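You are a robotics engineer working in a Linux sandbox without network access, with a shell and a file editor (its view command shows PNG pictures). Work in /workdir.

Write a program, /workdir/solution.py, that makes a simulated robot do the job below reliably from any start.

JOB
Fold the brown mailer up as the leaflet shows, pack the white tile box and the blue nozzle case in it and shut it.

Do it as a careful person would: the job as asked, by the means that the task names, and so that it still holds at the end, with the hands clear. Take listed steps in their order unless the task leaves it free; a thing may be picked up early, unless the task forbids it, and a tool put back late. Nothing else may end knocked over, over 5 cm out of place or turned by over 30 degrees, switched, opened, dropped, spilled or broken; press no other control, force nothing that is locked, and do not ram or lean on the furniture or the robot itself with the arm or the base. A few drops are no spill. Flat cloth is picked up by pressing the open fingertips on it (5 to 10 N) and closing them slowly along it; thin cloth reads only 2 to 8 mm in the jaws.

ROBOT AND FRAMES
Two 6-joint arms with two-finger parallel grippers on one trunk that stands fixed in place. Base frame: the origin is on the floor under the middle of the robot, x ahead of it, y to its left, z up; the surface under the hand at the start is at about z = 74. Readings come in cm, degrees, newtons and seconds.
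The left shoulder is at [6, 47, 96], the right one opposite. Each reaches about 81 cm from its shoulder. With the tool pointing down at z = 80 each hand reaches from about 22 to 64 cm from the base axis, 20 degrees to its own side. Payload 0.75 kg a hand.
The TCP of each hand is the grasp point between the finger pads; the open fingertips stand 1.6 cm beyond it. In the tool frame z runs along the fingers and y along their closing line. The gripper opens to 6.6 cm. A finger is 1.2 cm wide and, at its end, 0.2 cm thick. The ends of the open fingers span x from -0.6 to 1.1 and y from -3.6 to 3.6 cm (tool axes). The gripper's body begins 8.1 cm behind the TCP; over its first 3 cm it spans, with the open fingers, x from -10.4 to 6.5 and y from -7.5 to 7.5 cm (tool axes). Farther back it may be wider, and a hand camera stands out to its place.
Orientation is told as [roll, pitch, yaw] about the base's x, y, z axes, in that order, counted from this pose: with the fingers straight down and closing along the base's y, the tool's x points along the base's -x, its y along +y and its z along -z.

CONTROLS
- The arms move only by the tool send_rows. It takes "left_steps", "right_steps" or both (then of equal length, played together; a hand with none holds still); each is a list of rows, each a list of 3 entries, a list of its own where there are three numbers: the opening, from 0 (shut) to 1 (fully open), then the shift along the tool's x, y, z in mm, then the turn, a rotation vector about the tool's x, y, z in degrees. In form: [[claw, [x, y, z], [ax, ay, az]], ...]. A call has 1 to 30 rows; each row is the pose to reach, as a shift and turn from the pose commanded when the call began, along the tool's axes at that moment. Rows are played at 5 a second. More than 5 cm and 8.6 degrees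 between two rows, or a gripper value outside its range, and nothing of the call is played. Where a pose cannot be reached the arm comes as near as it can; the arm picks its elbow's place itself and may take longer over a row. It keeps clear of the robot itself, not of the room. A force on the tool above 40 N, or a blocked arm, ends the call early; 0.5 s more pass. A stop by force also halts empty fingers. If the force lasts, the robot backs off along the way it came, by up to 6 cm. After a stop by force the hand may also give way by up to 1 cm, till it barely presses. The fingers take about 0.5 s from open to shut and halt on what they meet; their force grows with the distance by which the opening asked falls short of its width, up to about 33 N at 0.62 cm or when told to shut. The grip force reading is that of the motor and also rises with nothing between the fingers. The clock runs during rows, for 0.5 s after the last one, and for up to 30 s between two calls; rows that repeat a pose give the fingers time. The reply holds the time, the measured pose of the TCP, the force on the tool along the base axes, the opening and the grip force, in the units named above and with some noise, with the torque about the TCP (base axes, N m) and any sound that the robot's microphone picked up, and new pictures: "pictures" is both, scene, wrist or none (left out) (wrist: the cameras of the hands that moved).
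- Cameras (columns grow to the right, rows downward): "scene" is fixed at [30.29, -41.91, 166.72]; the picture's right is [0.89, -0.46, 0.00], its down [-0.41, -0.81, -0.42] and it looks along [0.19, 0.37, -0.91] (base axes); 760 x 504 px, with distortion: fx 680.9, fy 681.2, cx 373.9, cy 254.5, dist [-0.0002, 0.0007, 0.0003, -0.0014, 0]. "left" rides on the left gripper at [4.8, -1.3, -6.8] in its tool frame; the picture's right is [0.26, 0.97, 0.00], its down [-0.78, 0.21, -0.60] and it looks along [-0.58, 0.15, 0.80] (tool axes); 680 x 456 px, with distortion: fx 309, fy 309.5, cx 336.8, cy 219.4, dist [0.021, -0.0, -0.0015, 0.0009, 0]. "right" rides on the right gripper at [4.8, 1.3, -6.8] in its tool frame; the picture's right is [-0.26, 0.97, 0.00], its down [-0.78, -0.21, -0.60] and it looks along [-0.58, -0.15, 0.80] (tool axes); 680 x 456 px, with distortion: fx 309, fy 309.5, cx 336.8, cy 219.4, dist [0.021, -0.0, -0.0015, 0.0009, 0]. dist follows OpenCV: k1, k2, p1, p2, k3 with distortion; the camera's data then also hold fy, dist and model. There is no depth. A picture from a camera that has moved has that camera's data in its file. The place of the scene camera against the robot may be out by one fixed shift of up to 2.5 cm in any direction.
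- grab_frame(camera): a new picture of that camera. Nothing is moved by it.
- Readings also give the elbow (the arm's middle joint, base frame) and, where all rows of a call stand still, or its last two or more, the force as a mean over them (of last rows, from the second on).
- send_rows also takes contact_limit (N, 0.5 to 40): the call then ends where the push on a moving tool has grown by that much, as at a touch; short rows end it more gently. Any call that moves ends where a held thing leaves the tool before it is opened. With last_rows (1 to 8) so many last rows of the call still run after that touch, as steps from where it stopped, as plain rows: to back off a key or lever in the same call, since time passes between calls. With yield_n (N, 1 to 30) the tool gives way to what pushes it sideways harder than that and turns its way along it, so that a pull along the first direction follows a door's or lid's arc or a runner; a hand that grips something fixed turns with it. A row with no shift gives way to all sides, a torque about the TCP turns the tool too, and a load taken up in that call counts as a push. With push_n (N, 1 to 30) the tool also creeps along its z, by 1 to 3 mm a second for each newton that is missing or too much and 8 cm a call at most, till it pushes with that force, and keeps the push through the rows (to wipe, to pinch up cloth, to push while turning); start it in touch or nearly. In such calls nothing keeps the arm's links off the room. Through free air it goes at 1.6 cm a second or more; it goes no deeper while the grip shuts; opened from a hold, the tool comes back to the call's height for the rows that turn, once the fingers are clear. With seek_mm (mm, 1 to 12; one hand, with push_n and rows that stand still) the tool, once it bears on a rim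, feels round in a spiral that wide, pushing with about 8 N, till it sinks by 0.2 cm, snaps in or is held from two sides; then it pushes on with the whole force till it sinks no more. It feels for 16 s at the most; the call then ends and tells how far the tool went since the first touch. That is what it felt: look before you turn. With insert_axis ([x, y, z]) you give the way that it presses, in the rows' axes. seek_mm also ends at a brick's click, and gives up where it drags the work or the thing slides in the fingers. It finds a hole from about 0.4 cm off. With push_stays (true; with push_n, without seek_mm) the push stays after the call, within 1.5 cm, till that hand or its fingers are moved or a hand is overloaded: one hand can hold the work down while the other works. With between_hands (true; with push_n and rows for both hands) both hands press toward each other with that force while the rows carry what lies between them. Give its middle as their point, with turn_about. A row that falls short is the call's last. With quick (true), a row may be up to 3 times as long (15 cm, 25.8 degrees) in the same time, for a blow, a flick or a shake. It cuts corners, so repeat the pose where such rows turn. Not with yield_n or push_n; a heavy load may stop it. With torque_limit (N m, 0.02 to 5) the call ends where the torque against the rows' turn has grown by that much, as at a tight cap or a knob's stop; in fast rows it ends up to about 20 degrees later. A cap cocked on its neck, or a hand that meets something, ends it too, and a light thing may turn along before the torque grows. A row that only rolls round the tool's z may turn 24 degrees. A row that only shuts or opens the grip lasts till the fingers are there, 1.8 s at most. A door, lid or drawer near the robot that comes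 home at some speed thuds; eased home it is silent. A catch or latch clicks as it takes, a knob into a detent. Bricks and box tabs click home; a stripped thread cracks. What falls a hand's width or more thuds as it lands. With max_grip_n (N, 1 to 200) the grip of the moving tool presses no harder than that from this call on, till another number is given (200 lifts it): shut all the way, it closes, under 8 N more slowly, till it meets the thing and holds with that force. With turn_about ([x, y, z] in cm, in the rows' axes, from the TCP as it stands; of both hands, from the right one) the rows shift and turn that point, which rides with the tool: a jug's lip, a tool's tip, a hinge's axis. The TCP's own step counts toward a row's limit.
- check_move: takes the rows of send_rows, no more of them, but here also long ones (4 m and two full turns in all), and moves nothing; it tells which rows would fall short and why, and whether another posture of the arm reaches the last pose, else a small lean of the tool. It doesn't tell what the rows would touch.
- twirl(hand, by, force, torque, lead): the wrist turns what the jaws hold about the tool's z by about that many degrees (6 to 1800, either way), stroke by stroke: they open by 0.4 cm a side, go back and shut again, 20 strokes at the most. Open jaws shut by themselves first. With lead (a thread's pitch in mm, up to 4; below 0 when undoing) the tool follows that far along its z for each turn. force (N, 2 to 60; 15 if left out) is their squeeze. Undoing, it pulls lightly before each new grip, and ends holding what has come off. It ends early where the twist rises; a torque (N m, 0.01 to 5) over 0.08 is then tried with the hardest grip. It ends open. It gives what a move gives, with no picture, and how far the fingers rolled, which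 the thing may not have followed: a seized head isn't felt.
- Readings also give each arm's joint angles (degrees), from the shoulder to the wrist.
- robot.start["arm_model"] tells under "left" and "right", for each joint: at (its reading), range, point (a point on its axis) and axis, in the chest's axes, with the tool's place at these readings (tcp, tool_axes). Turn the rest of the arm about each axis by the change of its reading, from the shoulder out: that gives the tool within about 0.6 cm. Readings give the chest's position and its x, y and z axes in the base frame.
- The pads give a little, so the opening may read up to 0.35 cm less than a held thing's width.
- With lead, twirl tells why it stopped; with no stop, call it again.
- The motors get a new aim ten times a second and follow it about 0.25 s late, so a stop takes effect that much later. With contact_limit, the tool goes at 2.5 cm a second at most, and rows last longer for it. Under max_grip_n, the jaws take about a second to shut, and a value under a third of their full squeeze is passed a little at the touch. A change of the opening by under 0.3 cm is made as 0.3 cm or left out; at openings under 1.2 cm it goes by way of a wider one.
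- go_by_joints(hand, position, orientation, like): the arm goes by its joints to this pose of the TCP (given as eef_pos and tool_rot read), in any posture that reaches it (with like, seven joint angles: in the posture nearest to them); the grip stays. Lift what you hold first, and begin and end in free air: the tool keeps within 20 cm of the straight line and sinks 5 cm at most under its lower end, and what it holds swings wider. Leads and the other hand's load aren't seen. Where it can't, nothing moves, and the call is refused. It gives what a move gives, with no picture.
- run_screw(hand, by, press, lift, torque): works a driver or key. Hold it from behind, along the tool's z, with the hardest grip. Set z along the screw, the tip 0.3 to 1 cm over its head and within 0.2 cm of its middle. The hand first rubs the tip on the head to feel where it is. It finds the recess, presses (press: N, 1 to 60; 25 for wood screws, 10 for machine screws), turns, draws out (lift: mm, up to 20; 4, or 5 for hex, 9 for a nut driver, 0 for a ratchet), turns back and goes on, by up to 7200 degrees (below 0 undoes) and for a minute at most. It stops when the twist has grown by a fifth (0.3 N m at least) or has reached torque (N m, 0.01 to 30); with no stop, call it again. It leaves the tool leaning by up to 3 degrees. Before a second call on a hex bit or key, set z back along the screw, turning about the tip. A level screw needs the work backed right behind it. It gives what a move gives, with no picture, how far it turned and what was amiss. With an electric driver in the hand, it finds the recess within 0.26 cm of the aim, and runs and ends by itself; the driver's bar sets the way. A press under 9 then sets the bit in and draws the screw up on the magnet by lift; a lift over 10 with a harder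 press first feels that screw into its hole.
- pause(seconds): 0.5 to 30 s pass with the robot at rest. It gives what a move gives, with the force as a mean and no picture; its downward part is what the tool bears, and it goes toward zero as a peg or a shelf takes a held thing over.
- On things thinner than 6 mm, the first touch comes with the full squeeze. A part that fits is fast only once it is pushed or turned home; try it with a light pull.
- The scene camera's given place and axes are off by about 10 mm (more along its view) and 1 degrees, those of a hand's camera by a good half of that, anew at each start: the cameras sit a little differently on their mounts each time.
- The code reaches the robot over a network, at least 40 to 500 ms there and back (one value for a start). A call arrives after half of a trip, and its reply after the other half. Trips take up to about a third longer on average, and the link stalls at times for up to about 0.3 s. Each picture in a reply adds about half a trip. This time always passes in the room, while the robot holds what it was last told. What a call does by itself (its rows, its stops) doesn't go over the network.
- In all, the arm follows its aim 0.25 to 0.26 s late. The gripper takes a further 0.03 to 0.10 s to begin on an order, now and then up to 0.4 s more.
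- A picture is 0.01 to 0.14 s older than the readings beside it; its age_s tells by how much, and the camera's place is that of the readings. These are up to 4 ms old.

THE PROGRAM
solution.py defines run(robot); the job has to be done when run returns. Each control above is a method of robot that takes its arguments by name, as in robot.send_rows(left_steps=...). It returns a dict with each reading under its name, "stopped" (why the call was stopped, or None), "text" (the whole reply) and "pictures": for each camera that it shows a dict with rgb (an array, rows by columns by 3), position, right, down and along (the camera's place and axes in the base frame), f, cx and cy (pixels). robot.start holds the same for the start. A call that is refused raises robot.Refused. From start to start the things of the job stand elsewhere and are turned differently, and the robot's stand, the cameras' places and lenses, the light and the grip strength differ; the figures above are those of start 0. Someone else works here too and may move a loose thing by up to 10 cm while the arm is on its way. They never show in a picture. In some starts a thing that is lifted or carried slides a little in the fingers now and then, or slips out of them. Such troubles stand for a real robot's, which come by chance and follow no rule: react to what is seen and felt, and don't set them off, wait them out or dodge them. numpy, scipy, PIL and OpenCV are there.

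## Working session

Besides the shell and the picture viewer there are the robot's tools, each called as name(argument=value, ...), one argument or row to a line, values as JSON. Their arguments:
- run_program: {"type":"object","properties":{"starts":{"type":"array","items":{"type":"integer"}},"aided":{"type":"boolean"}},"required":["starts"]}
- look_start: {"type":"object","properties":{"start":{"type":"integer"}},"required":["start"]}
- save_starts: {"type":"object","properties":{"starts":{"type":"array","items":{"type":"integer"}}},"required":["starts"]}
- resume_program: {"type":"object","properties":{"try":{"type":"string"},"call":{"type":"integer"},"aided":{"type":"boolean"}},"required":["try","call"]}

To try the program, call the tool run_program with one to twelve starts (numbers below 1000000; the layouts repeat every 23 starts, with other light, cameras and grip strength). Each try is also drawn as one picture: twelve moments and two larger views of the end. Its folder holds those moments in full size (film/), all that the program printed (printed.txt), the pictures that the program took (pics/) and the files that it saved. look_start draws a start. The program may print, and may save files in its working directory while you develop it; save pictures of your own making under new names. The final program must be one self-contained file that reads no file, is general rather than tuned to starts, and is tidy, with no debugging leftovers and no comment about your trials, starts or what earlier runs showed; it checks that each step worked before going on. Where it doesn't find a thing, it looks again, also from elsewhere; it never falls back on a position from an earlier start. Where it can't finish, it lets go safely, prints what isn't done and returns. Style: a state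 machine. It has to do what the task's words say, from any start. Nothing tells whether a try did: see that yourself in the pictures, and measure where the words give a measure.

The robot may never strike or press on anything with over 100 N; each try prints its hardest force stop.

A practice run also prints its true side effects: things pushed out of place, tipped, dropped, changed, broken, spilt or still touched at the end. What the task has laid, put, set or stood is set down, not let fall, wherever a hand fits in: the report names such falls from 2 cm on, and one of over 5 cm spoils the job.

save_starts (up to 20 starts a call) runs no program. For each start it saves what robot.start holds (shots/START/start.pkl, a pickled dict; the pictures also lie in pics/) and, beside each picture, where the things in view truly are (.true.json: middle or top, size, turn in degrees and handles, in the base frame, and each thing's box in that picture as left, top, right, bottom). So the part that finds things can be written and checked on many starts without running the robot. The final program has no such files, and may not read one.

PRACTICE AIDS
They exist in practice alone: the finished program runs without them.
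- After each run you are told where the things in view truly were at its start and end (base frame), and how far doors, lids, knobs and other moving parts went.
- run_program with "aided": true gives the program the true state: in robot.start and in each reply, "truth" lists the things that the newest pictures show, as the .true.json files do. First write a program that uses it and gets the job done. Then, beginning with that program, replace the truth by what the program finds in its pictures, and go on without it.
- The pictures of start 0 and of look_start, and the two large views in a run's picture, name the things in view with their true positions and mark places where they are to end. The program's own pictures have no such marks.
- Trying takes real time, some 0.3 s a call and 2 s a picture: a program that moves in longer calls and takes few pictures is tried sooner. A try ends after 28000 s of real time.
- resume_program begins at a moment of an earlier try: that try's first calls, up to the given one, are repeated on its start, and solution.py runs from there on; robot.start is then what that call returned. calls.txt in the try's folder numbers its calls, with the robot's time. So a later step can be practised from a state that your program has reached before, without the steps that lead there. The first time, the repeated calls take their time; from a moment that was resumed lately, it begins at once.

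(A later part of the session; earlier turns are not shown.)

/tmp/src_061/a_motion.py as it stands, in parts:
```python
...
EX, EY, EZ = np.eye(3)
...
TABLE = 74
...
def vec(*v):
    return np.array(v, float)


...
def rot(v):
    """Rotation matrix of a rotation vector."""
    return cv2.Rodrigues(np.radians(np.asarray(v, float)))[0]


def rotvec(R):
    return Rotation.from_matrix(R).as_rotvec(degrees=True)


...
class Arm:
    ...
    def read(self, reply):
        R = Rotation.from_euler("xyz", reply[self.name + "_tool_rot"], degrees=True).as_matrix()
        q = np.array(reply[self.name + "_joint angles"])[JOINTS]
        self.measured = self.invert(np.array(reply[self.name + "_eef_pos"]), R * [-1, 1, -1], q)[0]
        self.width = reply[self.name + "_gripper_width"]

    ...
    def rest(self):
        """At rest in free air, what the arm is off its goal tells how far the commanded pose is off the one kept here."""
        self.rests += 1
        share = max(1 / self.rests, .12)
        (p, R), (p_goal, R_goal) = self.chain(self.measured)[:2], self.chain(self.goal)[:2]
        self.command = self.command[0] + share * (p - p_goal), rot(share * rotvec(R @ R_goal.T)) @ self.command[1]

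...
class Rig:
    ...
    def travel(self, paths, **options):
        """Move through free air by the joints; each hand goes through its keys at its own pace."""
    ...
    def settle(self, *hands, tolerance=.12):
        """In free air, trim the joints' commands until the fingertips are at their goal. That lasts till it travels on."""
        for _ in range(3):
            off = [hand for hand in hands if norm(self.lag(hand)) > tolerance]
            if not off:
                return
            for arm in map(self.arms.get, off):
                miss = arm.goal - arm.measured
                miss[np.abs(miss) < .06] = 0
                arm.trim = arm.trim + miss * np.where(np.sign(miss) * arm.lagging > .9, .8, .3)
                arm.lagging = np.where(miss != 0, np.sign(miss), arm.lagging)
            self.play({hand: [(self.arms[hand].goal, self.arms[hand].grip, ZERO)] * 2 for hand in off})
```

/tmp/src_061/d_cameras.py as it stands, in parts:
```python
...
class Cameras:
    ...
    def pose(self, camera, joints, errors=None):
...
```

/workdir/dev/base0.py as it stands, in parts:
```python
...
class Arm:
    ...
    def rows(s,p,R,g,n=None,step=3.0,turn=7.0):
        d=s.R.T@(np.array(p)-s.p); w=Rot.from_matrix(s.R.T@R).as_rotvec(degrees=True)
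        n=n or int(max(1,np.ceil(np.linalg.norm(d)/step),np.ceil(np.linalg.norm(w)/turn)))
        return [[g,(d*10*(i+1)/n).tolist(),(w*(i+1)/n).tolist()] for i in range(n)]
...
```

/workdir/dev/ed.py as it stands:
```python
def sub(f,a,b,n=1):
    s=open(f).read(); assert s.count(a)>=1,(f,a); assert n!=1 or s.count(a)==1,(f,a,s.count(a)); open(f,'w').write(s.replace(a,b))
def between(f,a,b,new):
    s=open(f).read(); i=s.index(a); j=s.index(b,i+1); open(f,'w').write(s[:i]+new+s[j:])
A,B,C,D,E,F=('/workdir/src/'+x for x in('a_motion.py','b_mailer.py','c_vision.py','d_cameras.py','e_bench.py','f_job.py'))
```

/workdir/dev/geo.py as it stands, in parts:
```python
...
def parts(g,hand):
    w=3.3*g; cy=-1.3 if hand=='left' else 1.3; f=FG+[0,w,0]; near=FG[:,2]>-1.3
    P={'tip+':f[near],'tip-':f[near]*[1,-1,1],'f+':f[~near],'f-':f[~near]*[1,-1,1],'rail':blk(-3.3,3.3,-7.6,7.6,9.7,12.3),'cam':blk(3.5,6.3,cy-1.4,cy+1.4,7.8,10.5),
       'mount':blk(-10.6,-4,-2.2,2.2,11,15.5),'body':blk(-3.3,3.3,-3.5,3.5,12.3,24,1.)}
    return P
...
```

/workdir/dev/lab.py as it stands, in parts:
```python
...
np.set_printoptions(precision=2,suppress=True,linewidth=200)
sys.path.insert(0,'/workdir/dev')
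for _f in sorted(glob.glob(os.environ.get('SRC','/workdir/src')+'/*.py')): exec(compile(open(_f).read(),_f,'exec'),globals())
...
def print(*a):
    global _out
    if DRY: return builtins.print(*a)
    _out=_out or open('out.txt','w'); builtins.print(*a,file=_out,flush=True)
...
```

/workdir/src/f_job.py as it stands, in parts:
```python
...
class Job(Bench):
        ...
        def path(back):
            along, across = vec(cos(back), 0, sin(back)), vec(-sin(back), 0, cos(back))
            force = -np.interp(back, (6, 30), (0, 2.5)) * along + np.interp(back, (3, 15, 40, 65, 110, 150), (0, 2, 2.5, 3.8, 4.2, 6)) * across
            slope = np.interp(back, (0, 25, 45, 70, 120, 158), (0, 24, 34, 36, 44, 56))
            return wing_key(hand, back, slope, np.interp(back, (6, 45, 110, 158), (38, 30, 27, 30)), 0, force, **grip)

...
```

resume_program(
  try="061_start37",
  call=310,
  aided=true,
)

```text
start 37: the program ran to its end; ended at 544 s after 36 calls; force stops 0; side effects: none; picture: runs/067_start37/film.png
truly, at the start (base frame, cm): brown mailer middle [29.6, 4.8, 74.1], turned -65.0 degrees; white tile box middle [32.7, 32.1, 74.8], turned -81.0 degrees; brown mailer inside top [30.0, 5.0, 74.3], turned -65.0 degrees; blue nozzle case middle [43.1, -23.8, 74.9], turned -113.0 degrees; brown mailer right front ear middle [27.0, -7.5, 74.1], turned to -0.0 degrees (shut 90.0, open 0.0); brown mailer left outer wall middle [24.8, 15.1, 74.1], turned to -0.0 degrees (shut 90.0, open 0.0); brown mailer right outer wall middle [34.4, -5.5, 74.1], turned to -0.0 degrees (shut 90.0, open 0.0); brown mailer left wall top middle [23.4, 18.2, 74.1], turned to -0.0 degrees (shut 90.0, open 0.0); brown mailer right wall top middle [35.9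, -8.6, 74.1], turned to -0.0 degrees (shut 90.0, open 0.0); brown mailer left back ear middle [32.2, 17.0, 74.1], turned to 0.0 degrees (shut 90.0, open 0.0); brown mailer left front ear middle [18.5, 10.7, 74.1], turned to -0.0 degrees (shut 90.0, open 0.0); brown mailer left inner wall middle [22.0, 21.2, 74.1], turned to -0.0 degrees (shut 90.0, open 0.0); brown mailer front wall middle [22.7, 1.5, 74.1], turned to 0.0 degrees (shut 90.0, open 0.0); brown mailer right inner wall middle [37.3, -11.6, 74.1], turned to -0.0 degrees (shut 90.0, open 0.0); brown mailer back wall middle [36.6, 8.1, 74.1], turned to -0.0 degrees (shut 90.0, open 0.0); brown mailer right back ear middle [40.7, -1.1, 74.1], turned to 0.0 degrees (shut 90.0, open 0.0)
truly, at the end (base frame, cm): brown mailer middle [36.3, 0.3, 74.1], turned -92.0 degrees; white tile box middle [36.7, 3.0, 75.1], turned -2.0 degrees; brown mailer inside top [36.7, 0.3, 74.3], turned -92.0 degrees; blue nozzle case middle [52.0, -32.2, 74.9], turned -156.0 degrees; brown mailer left lid wing middle [44.2, 9.3, 83.8], turned to 16.8 degrees (shut 90.0, open 0.0); brown mailer left wall top middle [36.6, 8.3, 80.3], turned to 84.1 degrees (shut 90.0, open 0.0); brown mailer left back ear middle [39.3, 8.2, 77.1], turned to 89.4 degrees (shut 90.0, open 0.0); brown mailer left outer wall middle [36.6, 8.6, 77.2], turned to 89.6 degrees (shut 90.0, open 0.0); brown mailer left inner wall middle [36.6, 7.9, 77.4], turned to 95.2 degrees (shut 90.0, open 0.0); brown mailer tuck flap middle [49.5, -0.3, 88.2], turned to 0.2 degrees (shut 90.0, open 0.0); brown mailer lid middle [44.3, -0.1, 83.3], turned to -46.1 degrees (shut 90.0, open 0.0); brown mailer back wall middle [40.9, 0.1, 77.2], turned to 89.3 degrees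 (shut 90.0, open 0.0); brown mailer front wall middle [31.6, 0.5, 77.2], turned to 90.3 degrees (shut 90.0, open 0.0); brown mailer right lid wing middle [43.8, -9.5, 83.3], turned to 1.2 degrees (shut 90.0, open 0.0); brown mailer right wall top middle [35.9, -7.7, 80.2], turned to 94.3 degrees (shut 90.0, open 0.0); brown mailer right inner wall middle [35.9, -7.4, 77.2], turned to 85.0 degrees (shut 90.0, open 0.0)
truly, parts that move: brown mailer right front ear turns from 90 (shut) to 0 (open) degrees: -0 at the start, -0 to 172 on the way, 89.4 at the end; brown mailer left outer wall turns from 90 (shut) to 0 (open) degrees: -0 at the start, -0 to 90.5 on the way, 89.6 at the end; brown mailer right outer wall turns from 90 (shut) to 0 (open) degrees: -0 at the start, -0 to 90.4 on the way, 89.6 at the end; brown mailer left wall top turns from 90 (shut) to 0 (open) degrees: -0 at the start, -0 to 99.3 on the way, 84.1 at the end; brown mailer right wall top turns from 90 (shut) to 0 (open) degrees: -0 at the start, -0.1 to 98.9 on the way, 94.3 at the end; brown mailer left back ear turns from 90 (shut) to 0 (open) degrees: 0 at the start, -22.2 to 124.1 on the way, 89.4 at the end; brown mailer left front ear turns from 90 (shut) to 0 (open) degrees: -0 at the start, -0 to 172 on the way, 89.4 at the end; brown mailer left inner wall turns from 90 (shut) to 0 (open) degrees: -0 at the start, -0 to 116.5 on the way, 95.2 at the end
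```

```bash
cd /workdir; for d in runs/06[456]_*; do echo $d; grep 'raise_back:34[0-9]\|TROUB\|END' $d/out.txt | cut -c1-150; done; head -24 runs/067*/out.txt | cut -c1-150
```

```text
runs/064_start31
 #146 224s press_base:150<raise_back:341 |r[-2.7  1.6  3.2] d[-0.   0.1 -0. ] F[2 1 5] w0.0 |err[-0.1  0.1] 0 tilt2 lW=3 B=2 F=67
 #147 226s press_base:151<raise_back:341 |r[-2.7  1.5  0.4] d[-0.   0.   0.1] F[-5 -9 16] w0.0 |err[-0.2  0.1] 0 lW=8 B=4 F=67
 #148 227s raise_back:344 |l[14.8  9.3  1.2] d[ 1.1  1.3 -0.2] F[4 2 3] w2.65 |err[-0.2  0.1] 0 lW=11 B=4 F=67
 #149 228s pinch:144<raise_back:345 |l[14.8  8.8  1.4] d[1.1 0.8 0.1] F[-10   7   7] w0.2 |err[-0.2  0.1] 1 lW=37 F=67
== END #166 254.6s RIGHT_EARS tries {'BACK': 2} lW=18 lBE=-9 L=-46 B=70? rBE=-9 F=67? cpu 3 rss 134 00:09
runs/065_start42
 #139 201s press_base:150<raise_back:341 |r[-2.7  1.9  3.1] d[-0.   0.4 -0.2] F[2 2 5] w0.0 |err[0.3 0.2] 0 tilt2 lW=3 B=2 F=67
 #140 202s press_base:151<raise_back:341 |r[-2.8  1.7  0.3] d[-0.1  0.2  0. ] F[ 0 -2 15] w0.0 |err[0.3 0.3] 0 lW=8 B=4 F=67
 #141 204s raise_back:344 |l[14.8  9.6  1.2] d[ 1.1  1.6 -0.2] F[1 6 8] w2.63 |err[0.3 0.3] 0 lW=9 B=3 F=67
 #142 205s pinch:144<raise_back:345 |l[14.8  8.8  1.6] d[1.1 0.8 0.3] F[-9  8  9] w0.18 |err[0.3 0.3] 1 lW=36 F=67
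== END #159 229.5s RIGHT_EARS tries {'BACK': 2} lBE=-10 lW=17 B=70? L=-47 rBE=-10 F=67? cpu 3 rss 134 00:18
runs/066_start27
 #130 197s press_base:150<raise_back:341 |r[-3.   1.3  2.9] d[-0.3 -0.2 -0.4] F[0 1 4] w0.0 |err[0. 0.] 0 tilt1 F=67 B=2 lW=4
 #131 198s press_base:151<raise_back:341 |r[-2.8  1.4  0.5] d[-0.1 -0.1  0.2] F[ -6 -10  17] w0.0 |err[-0.1 -0.2] 1 F=66 B=3 lW=7
 #132 200s raise_back:344 |l[14.9  9.7  1.3] d[ 1.2  1.7 -0.1] F[5 4 6] w2.78 |err[-0.1 -0.2] 1 F=66 B=3 lW=9
 #133 201s pinch:144<raise_back:345 |l[14.8  9.1  1.6] d[1.1 1.1 0.4] F[-8  8  9] w0.19 |err[-0.2 -0.2] 1 F=66 lW=36
== END #150 226.0s RIGHT_EARS tries {'BACK': 2} rBE=-7 lBE=-7 F=66? B=69? L=-46? lW=17 cpu 3 rss 134 00:27
== PACK_TILES #310 492s 00:47 F=90? B=89? lW=17 L=-46
 #311 495s slide:236<pull_away:247 |l[-11.1  34.4   9.7] d[ 0.1 -0.4  0.2] F[ 9 -4 -4] w0.0 |err[-0.1  0.3] 1 F=90 B=89 lW=17 L=-46
SPOT #313 p0-1 slide:237<pull_away:247 tile box [24.98 34.96 74.  ] 97 err[-0.32  0.16] 1
 #314 501s slide:240<pull_away:247 |l[-6.7 34.7  1.6] d[ 0.1 -0.2  0.1] F[-11   2  11] w0.0 |err[-0.1  0.3] 1 F=90 B=89 lW=17 L=-46
 #315 503s slide:241<pull_away:247 |l[-6.7 34.8  9.7] d[ 0.1 -0.1  0.2] F[ 0 -1 -7] w0.0 |err[-0.1  0.3] 1 F=90 B=89 lW=17 L=-46
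 #316 505s stand_back:137<find:220 |l[-8.7 31.9 25.9] d[-0.   0.1 -0.1] F[ 8 -3  1] w6.58 |r[ -8.2 -32.3  26.1] d[-0.1 -0.1  0.1] F[7 4 4] w6.58 |err[
FIND #317 p2-2 tile box [29.55 34.91 74.  ] 96 err[-0.35  0.21] 0
 #318 509s pick:272<carry_in:591 |l[-7.5 38.5 12.1] d[ 0.1 -0.2 -0. ] F[0 0 5] w6.58 |err[-0.1  0.3] 1 F=90 B=89? lW=17 L=-46
SPOT #319 p3-3 pick:274<carry_in:591 tile box [29.48 34.98 74.  ] 96 err[-0.42  0.28] 0
 #320 511s pick:280<carry_in:591 |l[-7.4 36.4  6.1] d[ 0.  -0.1  0. ] F[2 0 6] w6.58 |err[-0.1  0.3] 1 F=90 B=89? lW=17 L=-46?
SPOT #321 p4-4 pick:274<carry_in:591 tile box [29.47 34.98 74.  ] 96 err[-0.43  0.28] 0
 #322 512s pick:280<carry_in:591 |l[-7.3 35.4  3.6] d[-0.  -0.2  0.1] F[2 0 5] w6.58 |err[-0.1  0.3] 1 F=90 B=89? lW=17 L=-46?
 #323 513s pick:282<carry_in:591 |l[-7.2 35.5  3.6] d[ 0.1 -0.1  0.1] F[-6  2  3] w6.58 |err[-0.1  0.3] 1 F=90 B=89? lW=17 L=-46?
 #324 514s pick:282<carry_in:591 |l[-7.2 35.6  3.7] d[ 0.1 -0.1  0.2] F[ 8 -3 -6] w6.58 |err[-0.1  0.3] 1 F=90 B=89? lW=17 L=-46?
 #325 515s pick:282<carry_in:591 |l[-7.7 35.6  3.5] d[-0.3 -0.  -0.1] F[ 1 -1  4] w6.58 |err[-0.1  0.3] 1 F=90 B=89? lW=17 L=-46?
SPOT #326 p5-5 pick:274<carry_in:591 tile box [29.51 34.97 74.  ] 96 err[-0.39  0.27] 0
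 #327 517s pick:280<carry_in:591 |l[-7.1 34.2  0.5] d[ 0.1 -0.2  0. ] F[0 0 6] w6.58 |err[-0.1  0.3] 1 F=90 B=89 lW=17 L=-46?
 #328 520s pick:286<carry_in:591 |l[-7.  34.2  0.5] d[ 0.1 -0.1  0. ] F[0 0 6] w4.45 |err[-0.1  0.3] 1 F=90 B=89 lW=17 L=-46?
 #329 524s carry_in:597<pack:579 |l[ 0.5 22.1  2.6] d[ 0.   0.1 -0. ] F[-6  7  2] w4.45 |err[-0.1  0.3] 1 F=90 B=89 lW=17 L=-46
LOOK #331 p6 carry_in:599<pack:579 r err[-0.1  0.3] 1 mis[0, 0] F=91/90 B=90/89 L=-47/-46 lW=16/17 (0.4s)
 #332 528s carry_in:600<pack:579 |l[0.9 2.7 8.1] d[ 0.1  0.2 -0.4] F[-8 13  1] w4.45 |err[-0.1  0.3] 1 F=90 B=89 lW=17 L=-46
LOOK #334 p8 carry_in:601<pack:579 r err[-0.1  0.2] 0 mis[6, 24] F=91/90 B=90/89 L=-46/-46 lW=17/17 (1.9s)
SPOT #335 p10-10 set_down:308<carry_in:602 tile box [37.07  2.73 81.67] 0 err[-0.13  0.23] 1
 #336 531s set_down:311<carry_in:602 |l[0.8 2.9 7.9] d[ 0.2  0.3 -0.6] F[  6 -10  -1] w4.45 |err[-0.1  0.2] 0 F=90 B=89 lW=17 L=-46
```

```bash
cd /workdir; cat src/c_vision.py src/d_cameras.py
```

```text
# ------------------------------------------------------------------ vision

CARD_WARMTH = .125


def disc(radius):
    return cv2.getStructuringElement(cv2.MORPH_ELLIPSE, (2 * int(radius) + 1,) * 2)


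def grid(middle, reach, step, height):
    """Points of a level square, rows along x and columns along y."""
    span = np.arange(-round(reach / step), round(reach / step) + 1) * step
    x, y = np.meshgrid(middle[0] + span, middle[1] + span, indexing="ij")
    return np.stack([x, y, np.full_like(x, height)], -1)


class View:
    """A picture freed of distortion, sorted into card, table and neither, with its camera's pose."""

    def __init__(self, picture, position, axes, play):
        self.position, self.axes, self.play = position, axes, play
        self.focal, self.middle = vec(picture["f"], picture["fy"]), vec(picture["cx"], picture["cy"])
        lens = np.vstack([np.c_[np.diag(self.focal), self.middle], EZ])
        rgb = cv2.undistort(picture["rgb"], lens, np.array(picture["dist"], float))
        red, green, blue = cv2.split(cv2.GaussianBlur(rgb.astype(np.float32), (0, 0), .8))
        total = red + green + blue + 20
        warmth, greenness = (red - blue) / total, (2 * green - red - blue) / total
        counts = np.histogram(warmth[total > 270], 50, (-.05, -.05 + 2 * CARD_WARMTH))[0]
        cast = -.05 + CARD_WARMTH * (np.argmax(np.convolve(counts[:25] + counts[25:], [1, 2, 1], "same")) + .5) / 25
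        self.brown = (warmth - np.float32(cast)) / np.float32(CARD_WARMTH)
        neutral = (np.abs(self.brown) < .3) & (total > 270)
        lit = neutral | (np.abs(self.brown - 1) < .3)
        self.light = total / np.float32(np.percentile((total * (1 + .35 * self.brown))[lit], 85) if lit.any() else 500)
        self.green = greenness - np.float32(np.median(greenness[lit]) if lit.any() else 0)
        self.card = (self.brown > .5) & (self.light > .25)
        self.table = (np.abs(self.brown) < .3) & (self.light > .55)
        self.votes = self.card.astype(np.float32) - self.table
        self.edges, self.normals = self.trace()

    def trace(self):
        """Points on the border between card and table, and the border's outward normals."""
        card = cv2.morphologyEx(self.card.astype(np.uint8), cv2.MORPH_OPEN, disc(1))
        beside_table = cv2.dilate(cv2.erode(self.table.astype(np.uint8), disc(1)), disc(4))
        rows, columns = np.nonzero((card > cv2.erode(card, disc(1))) & (beside_table > 0))
        smooth = cv2.GaussianBlur(self.brown, (0, 0), 1.2)
        slope = np.stack([cv2.Sobel(smooth, cv2.CV_32F, *order)[rows, columns] for order in ((1, 0), (0, 1))], 1)
        normals = -slope / (np.linalg.norm(slope, axis=1, keepdims=True) + 1e-9)
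        points, across = np.c_[columns, rows], np.linspace(-2.5, 3.5, 13)
        if len(points):
            profile = self.sample(self.brown, points[:, None] + normals[:, None] * across[:, None])
            share = np.clip(profile / np.maximum(profile[:, :1], .6), 0, 1)
            points = points + normals * (across[0] + .5 * share.sum(1, keepdims=True) - .25)
        return points[::2], normals[::2]

    def moved(self, change):
        other = copy.copy(self)
        other.position, other.axes = self.position + change[:3], rot(change[3:]) @ self.axes
        return other

    def project(self, points):
        """Pixels and depths of points; what lies behind the camera falls outside the picture."""
        seen = (points - self.position) @ self.axes
        depth = seen[..., 2:]
        return np.where(depth > 1, seen[..., :2] / np.maximum(depth, 1) * self.focal + self.middle, -9), depth[..., 0]

    @staticmethod
    def sample(image, pixels):
        return cv2.remap(image.astype(np.float32), pixels.astype(np.float32), None, cv2.INTER_LINEAR)

    def at(self, image, points):
        return self.sample(image, self.project(points)[0])

    def scale(self, point):
        """Pixels to the centimetre at a point."""
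        return self.focal[0] / max(norm(point - self.position), 15)

    def silhouette(self, polygons):
        mask = np.zeros(self.card.shape, np.uint8)
        for polygon in polygons:
            seen = (polygon - self.position) @ self.axes
            if seen[:, 2].min() < 1:
                kept = []
                for a, b in zip(seen, np.roll(seen, -1, 0)):
                    if a[2] >= 1:
                        kept.append(a)
                    if (a[2] >= 1) != (b[2] >= 1):
                        kept.append(a + (b - a) * (1 - a[2]) / (b[2] - a[2]))
                seen = np.reshape(kept, (-1, 3))
            if len(seen):
                pixels = seen[:, :2] / seen[:, 2:] * self.focal + self.middle
                cv2.fillPoly(mask, [np.round(8 * pixels).astype(np.int32)], 1, shift=3)
        return mask


def sample_outlines():
    """Evenly spaced points on every panel's outline: panel number, point, direction and outward normal."""
    samples = []
    for number, corners in enumerate(CORNERS):
        following = np.roll(corners, -1, 0)
        winding = np.sign(np.cross(corners, following)[:, 2].sum())
        for a, b in zip(corners, following):
            count = round(norm(b - a) / .3)
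            samples += [(number, a + (b - a) * (i + .5) / count, unit(b - a), winding * np.cross(unit(b - a), EZ))
                        for i in range(count)]
    return [np.array(column) for column in zip(*samples)]


def lineage(name):
    return [name] + lineage(PANELS[name].parent) if name else []


CREASES = list(PANELS)[1:]
CORNERS = [np.array([(x, y, CARD / 2) for x, y in panel.outline]) for panel in PANELS.values()]
OWNER, POINTS, ALONG, OUTWARD = sample_outlines()
MOVED_BY = np.array([[crease in lineage(name) for crease in CREASES] for name in PANELS])


class Mailer:
    """What is known of the mailer: its pose, its crease angles and how uncertain each angle is."""

    def __init__(self, origin, yaw):
        self.origin, self.axes = origin, rot(yaw * EZ)
        self.angles = dict.fromkeys(CREASES, 0.0)
        self.doubt = dict.fromkeys(CREASES, .01)

    def __getitem__(self, crease):
        return self.angles[crease]

    @property
    def yaw(self):
        return heading(self.axes[:, 0])

    def expect(self, crease, angle, doubt):
        self.angles[crease], self.doubt[crease] = angle, doubt

    def changed(self, change):
        """A copy that is shifted, turned and folded by this much."""
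        other = copy.copy(self)
        other.origin, other.axes = self.origin + change[:3], rot(change[3:6]) @ self.axes
        other.angles = {crease: self[crease] + more for crease, more in zip(CREASES, change[6:])}
        return other

    def poses(self):
        return [(self.axes @ R, self.axes @ t + self.origin) for R, t in fold(self.angles).values()]

    def polygons(self):
        return [corners @ R.T + t for corners, (R, t) in zip(CORNERS, self.poses())]

    def cover(self, views):
        """Square centimetres of card less those of table that the model covers in the pictures."""
        polygons = self.polygons()
        return sum(view.votes[view.silhouette(polygons) > 0].sum() / view.scale(self.origin) ** 2 for view in views)

    def misfit(self, view):
        """Square centimetres of table that a picture shows well inside the model's outline."""
        scale = view.scale(self.origin)
        inside = cv2.distanceTransform(view.silhouette(self.polygons()), cv2.DIST_L2, 3) / scale
        return np.sum(view.table & (inside > .5)) / scale ** 2

    def search(self, view, reach, turn):
        """Slide and turn the outline over a picture to where it fits best. Tells the share of it that is seen."""
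        step, size = .5, 30
        ground = grid(self.origin, reach + size, step, self.origin[2])
        votes = view.at(view.votes, ground)
        fits = []
        for angle in np.arange(-turn, turn + 1, 3):
            shape = np.zeros((2 * round(size / step) + 1,) * 2, np.uint8)
            for polygon in self.changed(np.r_[ZERO, angle * EZ, np.zeros(len(CREASES))]).polygons():
                rays = polygon - view.position
                shadow = view.position + rays * (self.origin[2] - view.position[2]) / rays[:, 2:] - self.origin
                cv2.fillPoly(shape, [np.round(8 * (shadow[:, 1::-1] + size) / step).astype(np.int32)], 1, shift=3)
            scores = cv2.matchTemplate(votes, 2 * shape.astype(np.float32) - cv2.dilate(shape, disc(4)), cv2.TM_CCORR)
            place = np.unravel_index(scores.argmax(), scores.shape)
            fits.append((scores[place] / (2 * shape.sum()), angle, *(np.array(place) * step - reach)))
        share, angle, x, y = max(fits)
        self.origin, self.axes = self.origin + vec(x, y, 0), rot(angle * EZ) @ self.axes
        return share

    def scan(self, views):
        """Try each uncertain crease over its likely range and keep the angle that explains the pictures best."""
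        change = np.zeros(6 + len(CREASES))
        loose = [(6 + i, self.doubt[crease]) for i, crease in enumerate(CREASES) if self.doubt[crease] > 9]
        for index, doubt in loose * 2:
            def merit(more):
                change[index] = more
                return self.changed(change).cover(views) - (more / doubt) ** 2
            change[index] = max(np.linspace(-3, 3, 19) * doubt, key=merit)
        return change

    def residuals(self, view, gate):
        """How far the border in a picture lies from the model's outline, with slopes and weights."""
        poses = self.poses()
        R, t = (np.array(part)[OWNER] for part in zip(*poses))
        points, along, outward = (np.einsum("nij,nj->ni", R, v) for v in (POINTS, ALONG, OUTWARD))
        points += t
        normals = np.cross(points - view.position, along)
        normals *= np.sign(np.sum(normals * outward, 1, keepdims=True)) / np.linalg.norm(normals, axis=1, keepdims=True)
        points += R[:, :, 2] * np.sign(np.sum(normals * R[:, :, 2], 1, keepdims=True)) * CARD / 2
        pixels, depth = view.project(points)
        free = view.at(1 - view.silhouette(self.polygons()), (points + .35 * normals)[None])[0] > .9
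        shown = np.flatnonzero(free & (depth > 3))
        if not len(shown) or not len(view.edges):
            return np.zeros(0), np.zeros((0, 12 + len(CREASES))), np.zeros(0)
        flat = (normals[shown] @ view.axes)[:, :2]
        flat /= np.linalg.norm(flat, axis=1, keepdims=True) + 1e-9
        reach = (gate + .15) * view.scale(self.origin) + 1
        distance, nearest = cKDTree(np.c_[pixels[shown], flat * reach]).query(np.c_[view.edges, view.normals * reach])
        matched, i = distance < reach, shown[nearest[distance < reach]]
        P, n, size = points[i], normals[i], depth[i] / view.focal[0]
        rays = np.c_[(view.edges[matched] - view.middle) / view.focal, np.ones(len(i))] @ view.axes.T * depth[i, None]
        miss = np.sum(n * (P - view.position - rays), 1)
        creases = [np.cross(P - Q @ (panel.hinge + EZ * CARD / 2) - s, n) @ (Q @ np.cross(panel.out, EZ))
                   for panel, (Q, s) in list(zip(PANELS.values(), poses))[1:]]
        slopes = np.c_[n, np.radians(np.cross(P - self.origin, n)), np.radians(creases).T * MOVED_BY[OWNER[i]],
                       -n, -np.radians(np.cross(rays, n))]
        noise = np.maximum(.04 + .3 * size, gate / 6)
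        return miss, slopes, size / noise ** 2 / (1 + (3 * miss / gate) ** 2)

    def adjust(self, views, pose_doubt, start=None):
        """Fit pose, creases and cameras to the borders in the pictures. Gives their changes and the information."""
        own = 6 + len(CREASES)
        prior = np.concatenate([pose_doubt, list(self.doubt.values())] + [view.play for view in views]) ** -2.0
        change = np.zeros(len(prior))
        if start is not None:
            change[:own] = start
        for gate in (3, 2.2, 1.6, 1.2, .9, .7, .5, .4, .3, .3, .3):
            information, pull = np.diag(prior), -prior * change
            for k, view in enumerate(views):
                used = np.r_[:own, own + 6 * k:own + 6 * k + 6]
                miss, slopes, weights = self.changed(change).residuals(view.moved(change[used[own:]]), gate)
                information[np.ix_(used, used)] += slopes.T * weights @ slopes
                pull[used] -= slopes.T * weights @ miss
            change += np.linalg.solve(information, pull)
        return change, information

    def observe(self, views, shift, turn):
        """The mailer as the pictures show it, if it has moved by about this shift and turn."""
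        pose_doubt = vec(shift, shift, .03, .5, .5, turn)
        start = self.scan(views)
        if start.any():
            moved = self.adjust(views, pose_doubt, start)[0]
            start = np.r_[moved[:6], self.changed(np.r_[moved[:6], 0 * start[6:]]).scan(views)[6:]]
        change, information = self.adjust(views, pose_doubt, start)
        seen = self.changed(change)
        seen.doubt = dict(zip(CREASES, np.sqrt(np.diag(np.linalg.inv(information)))[6:]))
        seen.origin[2], seen.axes = self.origin[2], rot(seen.yaw * EZ)
        return seen


# ------------------------------------------------------------------ things

Thing = namedtuple("Thing", "name length width height")
Place = namedtuple("Place", "p yaw")
TILES, NOZZLES = Thing("tile box", 7, 4.5, 1.7), Thing("nozzle case", 6, 4, 1.8)


def find_thing(thing, view, middle, reach, base):
    """Places within reach of a point where the thing is seen lying at this height, nearest first.

    The tile box is known by the green stripe beside its print, the nozzle case by its label in a blue frame."""
    step = .1 if reach > 15 else .05
    plane = grid(middle, reach + 4, step, base + thing.height)
    if thing is TILES:
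        mark, size = view.at(view.green, plane) > .14, (7, .87)
    else:
        mark, size = view.at(view.brown, plane) < -1.1, (4.85, 2.85)
    outlines, nesting = cv2.findContours(mark.astype(np.uint8), cv2.RETR_CCOMP, cv2.CHAIN_APPROX_SIMPLE)
    places = []
    for i, outline in enumerate(outlines):
        a, b, c, d = plane[0, 0] * [1, 1, 0] + np.c_[cv2.boxPoints(cv2.minAreaRect(outline))[:, ::-1] * step, [0] * 4]
        long, short = sorted((b - a, c - b), key=norm, reverse=True)
        is_hole, filled = nesting[0, i, 3] >= 0, cv2.contourArea(outline) * step ** 2 > .6 * size[0] * size[1]
        if is_hole != (thing is NOZZLES) or not filled or max(abs(norm(long) - size[0]), abs(norm(short) - size[1])) > .6:
            continue
        p, along = (a + c) / 2 + base * EZ, unit(long)
        if thing is TILES:
            across = np.cross(EZ, along)
            band = p + thing.height * EZ + np.linspace(-2.8, 2.8, 57)[:, None, None] * along
            ink = [np.abs(np.diff(view.at(view.light, band + np.linspace(.9, 3.3, 13)[:, None] * s * across), axis=0))
                   for s in (1, -1)]
            left, right = map(np.median, ink)
            if max(left, right) < 2 * min(left, right):
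                continue
            p = p + across * (thing.width - size[1]) / 2 * np.sign(left - right)
        if norm((p - middle)[:2]) < reach:
            places.append(Place(p, heading(along)))
    return sorted(places, key=lambda place: norm(place.p - middle))


# ----------------------------------------------------------------- cameras

# A camera's pose as it follows from the flat blank, had that lain exactly where it was thought to lie.
Sighting = namedtuple("Sighting", "camera joints blank position axes weight")
ARM_DOUBT = np.r_[[1.5] * 3, [2.5] * 3, [.6] * 3, [.7] * 3, [.5] * 3, [.7] * 3]
SCENE_DOUBT = vec(1.3, 1.3, 1.8, 1, 1, 1)


def camera_pose(picture):
    axes = np.stack([picture[name] for name in ("right", "down", "along")], 1)
    return np.array(picture["position"], float), Rotation.from_matrix(axes).as_matrix()


class Cameras:
    """Takes views, and calibrates cameras and arms against the flat blank."""

    def __init__(self, rig):
        pictures = rig.robot.start["pictures"]
        self.rig = rig
        self.scene, self.scene_errors = camera_pose(pictures["scene"]), np.zeros(6)
        self.mounts = {}
        for hand, arm in rig.arms.items():
            (p, R), (position, axes) = arm.chain(arm.measured)[:2], camera_pose(pictures[hand])
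            self.mounts[hand] = R.T @ (position - p), R.T @ axes
        self.sightings, self.blanks = [], []

    def pose(self, camera, joints, errors=None):
        if camera == "scene":
            e = self.scene_errors if errors is None else errors
            return self.scene[0] + e[:3], rot(e[3:]) @ self.scene[1]
        arm, (shift, turn) = self.rig.arms[camera], self.mounts[camera]
        e = arm.errors if errors is None else errors
        p, R = arm.true_tcp(joints, e)
        return p + R @ (shift + e[6:9]), R @ rot(e[9:12]) @ turn

    def view(self, camera):
        picture = self.rig.call("grab_frame", camera=camera)["pictures"][camera]
        joints, play = None, vec(.02, .02, .02, .02, .02, .02)
        if camera != "scene":
            arm, (shift, turn), (position, axes) = self.rig.arms[camera], self.mounts[camera], camera_pose(picture)
            joints = arm.invert(position - axes @ turn.T @ shift, axes @ turn.T, arm.measured)[0]
            play = vec(.1, .1, .1, .3, .3, .3) * (1 + norm(arm.force) / 4)
        view = View(picture, *self.pose(camera, joints), play)
        view.camera, view.joints = camera, joints
        return view

    def key(self, hand, R, target, distance):
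        """The key from which a hand's camera sees a point just beyond the fingers."""
        shift, turn = self.mounts[hand]
        return Key(target - distance * R @ turn @ vec(0, -sin(10), cos(10)) + R @ (TIP * EZ - shift), R, 1)

    def start_series(self, mailer):
        """The sightings that follow are of the blank lying still about here."""
        self.blanks.append(vec(*mailer.origin[:2], mailer.yaw))

    def sight(self, view):
        """Note how a view shows the flat blank. Tells whether it does so well."""
        x, y, yaw = self.blanks[-1]
        blank = Mailer(vec(x, y, TABLE), yaw)
        share = blank.search(view, 7, 6)
        view.play = vec(3, 3, 3, 5, 5, 5)
        change, information = blank.adjust([view], np.full(6, 1e-3))
        view = view.moved(change[-6:])
        if share < .15 or blank.misfit(view) > 5:
            return False
        floor = vec(.05, .05, .05, .15, .15, .15) * (.1 if view.camera == "scene" else 1)
        spread = np.linalg.inv(information)[-6:, -6:] + np.diag(floor ** 2)
        weight = np.linalg.cholesky(np.linalg.inv(spread)).T @ np.kron(np.eye(2), blank.axes)
        self.sightings.append(Sighting(view.camera, view.joints, len(self.blanks) - 1,
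                                       blank.axes.T @ (view.position - blank.origin), blank.axes.T @ view.axes, weight))
        return True

    def calibrate(self):
        """Fit the errors of arms and cameras and the blank's poses to all sightings. Gives the blank as it lies."""
        parts = {"left": slice(0, 18), "right": slice(18, 36), "scene": slice(36, 42)}
        doubt = np.r_[ARM_DOUBT, ARM_DOUBT, SCENE_DOUBT]

        def misses(x):
            rows = []
            for s in self.sightings:
                (p, R), blank = self.pose(s.camera, s.joints, x[parts[s.camera]]), x[42:].reshape(-1, 3)[s.blank]
                back = rot(-blank[2] * EZ)
                rows.append(s.weight @ np.r_[back @ (p - vec(*blank[:2], TABLE)) - s.position, rotvec(back @ R @ s.axes.T)])
            return np.array(rows)

        x = np.r_[self.rig.arms["left"].errors, self.rig.arms["right"].errors, self.scene_errors, np.ravel(self.blanks)]
        trust = np.ones((len(self.sightings), 1))
        for _ in range(3):
            x = least_squares(lambda x: np.r_[np.ravel(misses(x) * trust), x[:42] / doubt], x, max_nfev=3).x
            trust = (1 + np.mean(misses(x) ** 2, 1, keepdims=True) / 3) ** -.5
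        for hand, arm in self.rig.arms.items():
            arm.errors = x[parts[hand]]
        self.scene_errors, self.blanks = x[parts["scene"]], list(x[42:].reshape(-1, 3))
        return Mailer(vec(*self.blanks[-1][:2], TABLE), self.blanks[-1][2])


class TableMap:
    """How far points lie from the table's edge and from anything that stands on it, the job's things aside."""

    MIDDLE, REACH, STEP = vec(45, 0), 70, .5

    def __init__(self, scenes, blank, places):
        ground = grid(self.MIDDLE, self.REACH, self.STEP, TABLE)
        bare = scenes[0].at(cv2.dilate(scenes[0].silhouette(blank.polygons()), disc(4)), ground) > .5
        for view in scenes:
            even = cv2.morphologyEx(cv2.GaussianBlur(view.light, (0, 0), .7), cv2.MORPH_GRADIENT, disc(1)) < .05
            bare |= view.at(view.table & even, ground) > .7
        for place in places:
            bare |= np.linalg.norm(ground - place.p, axis=2) < 6
        bare = cv2.medianBlur(bare.astype(np.uint8), 3)
        pieces = cv2.connectedComponents(cv2.morphologyEx(bare, cv2.MORPH_OPEN, disc(2.5 / self.STEP)))[1]
        table = (pieces == pieces[self.cells(blank.origin)]).astype(np.uint8)
        self.distance = self.STEP * (cv2.distanceTransform(table, cv2.DIST_L2, 3) - cv2.distanceTransform(1 - table, cv2.DIST_L2, 3))

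    def cells(self, points):
        index = np.round((points[..., :2] - self.MIDDLE + self.REACH) / self.STEP).astype(int)
        return tuple(np.clip(index, 0, round(2 * self.REACH / self.STEP)).T)

    def __call__(self, points):
        return self.distance[self.cells(points)]
```

```bash
cd /workdir; awk 'length>120{print FILENAME": "FNR": "length}' src/*.py | tr '\n' ' '; python3 - <<'EOF'
import ast,re,glob
src=''.join(open(f).read() for f in sorted(glob.glob('/workdir/src/*.py')))
t=ast.parse(src)
names=set()
for n in ast.walk(t):
    if isinstance(n,(ast.FunctionDef,ast.ClassDef)): names.add(n.name)
    if isinstance(n,ast.Name) and isinstance(n.ctx,ast.Store): names.add(n.id)
    if isinstance(n,ast.Attribute) and isinstance(n.ctx,ast.Store): names.add(n.attr)
    if isinstance(n,ast.alias): names.add(n.asname or n.name)
print([n for n in names if len(re.findall(r'\b'+n+r'\b',src))<2])
for f in ast.walk(t):
    if isinstance(f,ast.FunctionDef):
        loads={n.id for n in ast.walk(f) if isinstance(n,ast.Name) and isinstance(n.ctx,ast.Load)}
        st={n.id for n in ast.walk(f) if isinstance(n,ast.Name) and isinstance(n.ctx,ast.Store)}|{a.arg for a in f.args.args}
        u=st-loads-{'_','self'}
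        if u: print(f.name,u)
EOF
```

```text
src/a_motion.py: 187: 122 src/a_motion.py: 320: 123 src/d_cameras.py: 26: 122 src/d_cameras.py: 125: 124 src/d_cameras.py: 155: 133 src/e_bench.py: 16: 123 src/e_bench.py: 124: 128 src/e_bench.py: 156: 123 src/e_bench.py: 178: 130 src/e_bench.py: 186: 125 src/e_bench.py: 223: 125 src/e_bench.py: 227: 122 src/f_job.py: 149: 127 src/f_job.py: 216: 121 src/f_job.py: 223: 127 src/f_job.py: 230: 128 src/f_job.py: 274: 122 src/f_job.py: 294: 127 src/f_job.py: 354: 143 src/f_job.py: 420: 123 src/f_job.py: 440: 133 src/f_job.py: 472: 126 src/f_job.py: 483: 127 src/f_job.py: 506: 123 src/f_job.py: 594: 125 src/f_job.py: 688: 121 src/f_job.py: 708: 123 src/f_job.py: 712: 121 ['__getitem__', '__call__']
find_thing {'d'}
```

```bash
cd /workdir; cp -r src /tmp/src_067; python3 - <<'EOF'
import sys; sys.path.insert(0,'/workdir/dev')
from ed import *
sub(A,'''        """At rest in free air, what the arm is off its goal tells how far the commanded pose is off the one kept here."""''',
'''        """At rest in free air, the arm's miss tells how far the robot's commanded pose is off the one kept here."""''')
sub(A,'''        """In free air, trim the joints' commands until the fingertips are at their goal. That lasts till it travels on."""''',
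'''        """In free air, trim the commands until the fingertips are at their goal. The trim lasts till they travel."""''')
sub(C,'''        a, b, c, d = plane[0, 0] * [1, 1, 0] + np.c_[cv2.boxPoints(cv2.minAreaRect(outline))[:, ::-1] * step, [0] * 4]''',
'''        a, b, c, _ = plane[0, 0] * [1, 1, 0] + np.c_[cv2.boxPoints(cv2.minAreaRect(outline))[:, ::-1] * step, [0] * 4]''')
sub(D,'''                (p, R), blank = self.pose(s.camera, s.joints, x[parts[s.camera]]), x[42:].reshape(-1, 3)[s.blank]
                back = rot(-blank[2] * EZ)
                rows.append(s.weight @ np.r_[back @ (p - vec(*blank[:2], TABLE)) - s.position, rotvec(back @ R @ s.axes.T)])''',
'''                (p, R), blank = self.pose(s.camera, s.joints, x[parts[s.camera]]), x[42:].reshape(-1, 3)[s.blank]
                back, origin = rot(-blank[2] * EZ), vec(*blank[:2], TABLE)
                rows.append(s.weight @ np.r_[back @ (p - origin) - s.position, rotvec(back @ R @ s.axes.T)])''')
sub(D,'''        self.distance = self.STEP * (cv2.distanceTransform(table, cv2.DIST_L2, 3) - cv2.distanceTransform(1 - table, cv2.DIST_L2, 3))''',
'''        inside, outside = (cv2.distanceTransform(mask, cv2.DIST_L2, 3) for mask in (table, 1 - table))
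        self.distance = self.STEP * (inside - outside)''')
EOF
for f in src/*.py; do awk 'length>120{print FILENAME":"FNR": "$0}' $f; done
```

```text
src/d_cameras.py:26:         if is_hole != (thing is NOZZLES) or not filled or max(abs(norm(long) - size[0]), abs(norm(short) - size[1])) > .6:
src/d_cameras.py:125:                 rows.append(s.weight @ np.r_[back @ (p - vec(*blank[:2], TABLE)) - s.position, rotvec(back @ R @ s.axes.T)])
src/d_cameras.py:155:         self.distance = self.STEP * (cv2.distanceTransform(table, cv2.DIST_L2, 3) - cv2.distanceTransform(1 - table, cv2.DIST_L2, 3))
src/e_bench.py:16:     return Key(edge + tilted @ (p - edge), tilted @ leaning(max(angle, 83) - 90, aim(hand, 0, 70, 180)), grip, -press * EZ)
src/e_bench.py:124:         seen.doubt = {crease: np.clip(doubt, 1, 8) if known.doubt[crease] > .1 else .01 for crease, doubt in seen.doubt.items()}
src/e_bench.py:156:         return {hand: keys, OTHER[hand]: [still._replace(force=vec(*-.9 * key.force[:2], still.force[2])) for key in keys]}
src/e_bench.py:178:             self.go({hand: [wall_key(hand, angle, .5, height=8), wall_key(hand, angle, .5), wall_key(hand, angle, .2)]}, step=1.5)
src/e_bench.py:186:             self.adopt(self.mailer.changed(np.r_[self.workplace.origin - self.origin, rotvec(turn), np.zeros(len(CREASES))]))
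src/e_bench.py:223:                     seen = [place for place in find_thing(thing, view, vec(42, 0, TABLE), 62, TABLE) if 15 < place.p[0] < 72]
src/e_bench.py:227:         raise Trouble(" and ".join(f"the {thing.name}" for thing in things if not self.places[thing]) + " cannot be seen")
src/f_job.py:149:         swept = np.vstack([POINTS[::3] @ blank.axes.T + blank.origin for blank in map(self.on_the_way, np.linspace(0, 1, 11))])
src/f_job.py:216:             self.go({hand: [self.drag_key(hand, self.mailer, points[hand], *down) for down in ((1,), (0,), (0, -6 * EZ))]
src/f_job.py:223:             self.go({hand: [self.drag_key(hand, way[-1], points[hand], height) for height in (0, 5)] for hand in SIDE}, step=2)
src/f_job.py:230:             self.travel({hand: [self.cameras.key(hand, aim(hand, *angles), vec(3, 11 * s, 0), 23)] for hand, s in SIDE.items()})
src/f_job.py:274:         """Swing the front wall up with one pad pressed against its edge; the finger is aimed this deep into the table."""
src/f_job.py:294:         angles = [angle for angle in start + np.degrees(np.r_[.15:1.1:.15, 1.3:9:.3] / length) if angle <= max(end, start + 2)]
src/f_job.py:354:             force = -np.interp(back, (6, 30), (0, 2.5)) * along + np.interp(back, (3, 15, 40, 65, 110, 150), (0, 2, 2.5, 3.8, 4.2, 6)) * across
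src/f_job.py:420:         self.go({hand: [key(start + 10, rest, 3.2), key(20, 80, push=1), key(50, 80, push=1.2), key(90, 78, 2.7, push=1.2),
src/f_job.py:440:         self.go(self.braced(hand, [key(a, push=np.interp(a, (110, 170), (0, 3))) for a in range(10, 171, 20) if a > start]), dwell=1)
src/f_job.py:472:                   (90, 50, 10, 50, .9, 2.5), (90, 85, 10, 58, .85, 2.8), (90, 90, 40, 68, .7, 3.5), (90, 80, 80, 75, .4, 3.6)]
src/f_job.py:483:             self.go({hand: [flap_key(hand, *stage)], self.holder: [self.held(87 if stage[0] < 90 else 90, press=12)]}, step=.6)
src/f_job.py:506:             rock(*((88, .3), (78, .33), (78, 0)) if self.arms[hand].width < 1.15 else ((80, 0), (72, 0)), (84, 0), (93, 0))
src/f_job.py:594:             return self.from_base(thing_key(hand, Place(self.origin + self.axes @ vec(x, y, 0), self.mailer.yaw), height, 0))
src/f_job.py:688:         self.go({hand: [tuck_key(hand, 42, 102, 0, vec(2.3, 0, -1.5))], other: [backstop_key(other, push=1.8)]}, dwell=1)
src/f_job.py:708:         for stage in ((22, 54, 12, 1), (31, 58, 12, 1), (38, 63, 12, 1), (43, 70, 12, 1), (46, 78, 13, 1), (48, 88, 15, 1),
src/f_job.py:712:                 self.go({hand: [guide_key(hand, *stage, force=force)], other: [backstop_key(other, push=.8 * force[0])]},Traceback (most recent call last):
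  File "<stdin>", line 7, in <module>
  File "/workdir/dev/ed.py", line 2, in sub
    s=open(f).read(); assert s.count(a)>=1,(f,a); assert n!=1 or s.count(a)==1,(f,a,s.count(a)); open(f,'w').write(s.replace(a,b))
                             ^^^^^^^^^^^^^
AssertionError: ('/workdir/src/c_vision.py', '        a, b, c, d = plane[0, 0] * [1, 1, 0] + np.c_[cv2.boxPoints(cv2.minAreaRect(outline))[:, ::-1] * step, [0] * 4]')
```

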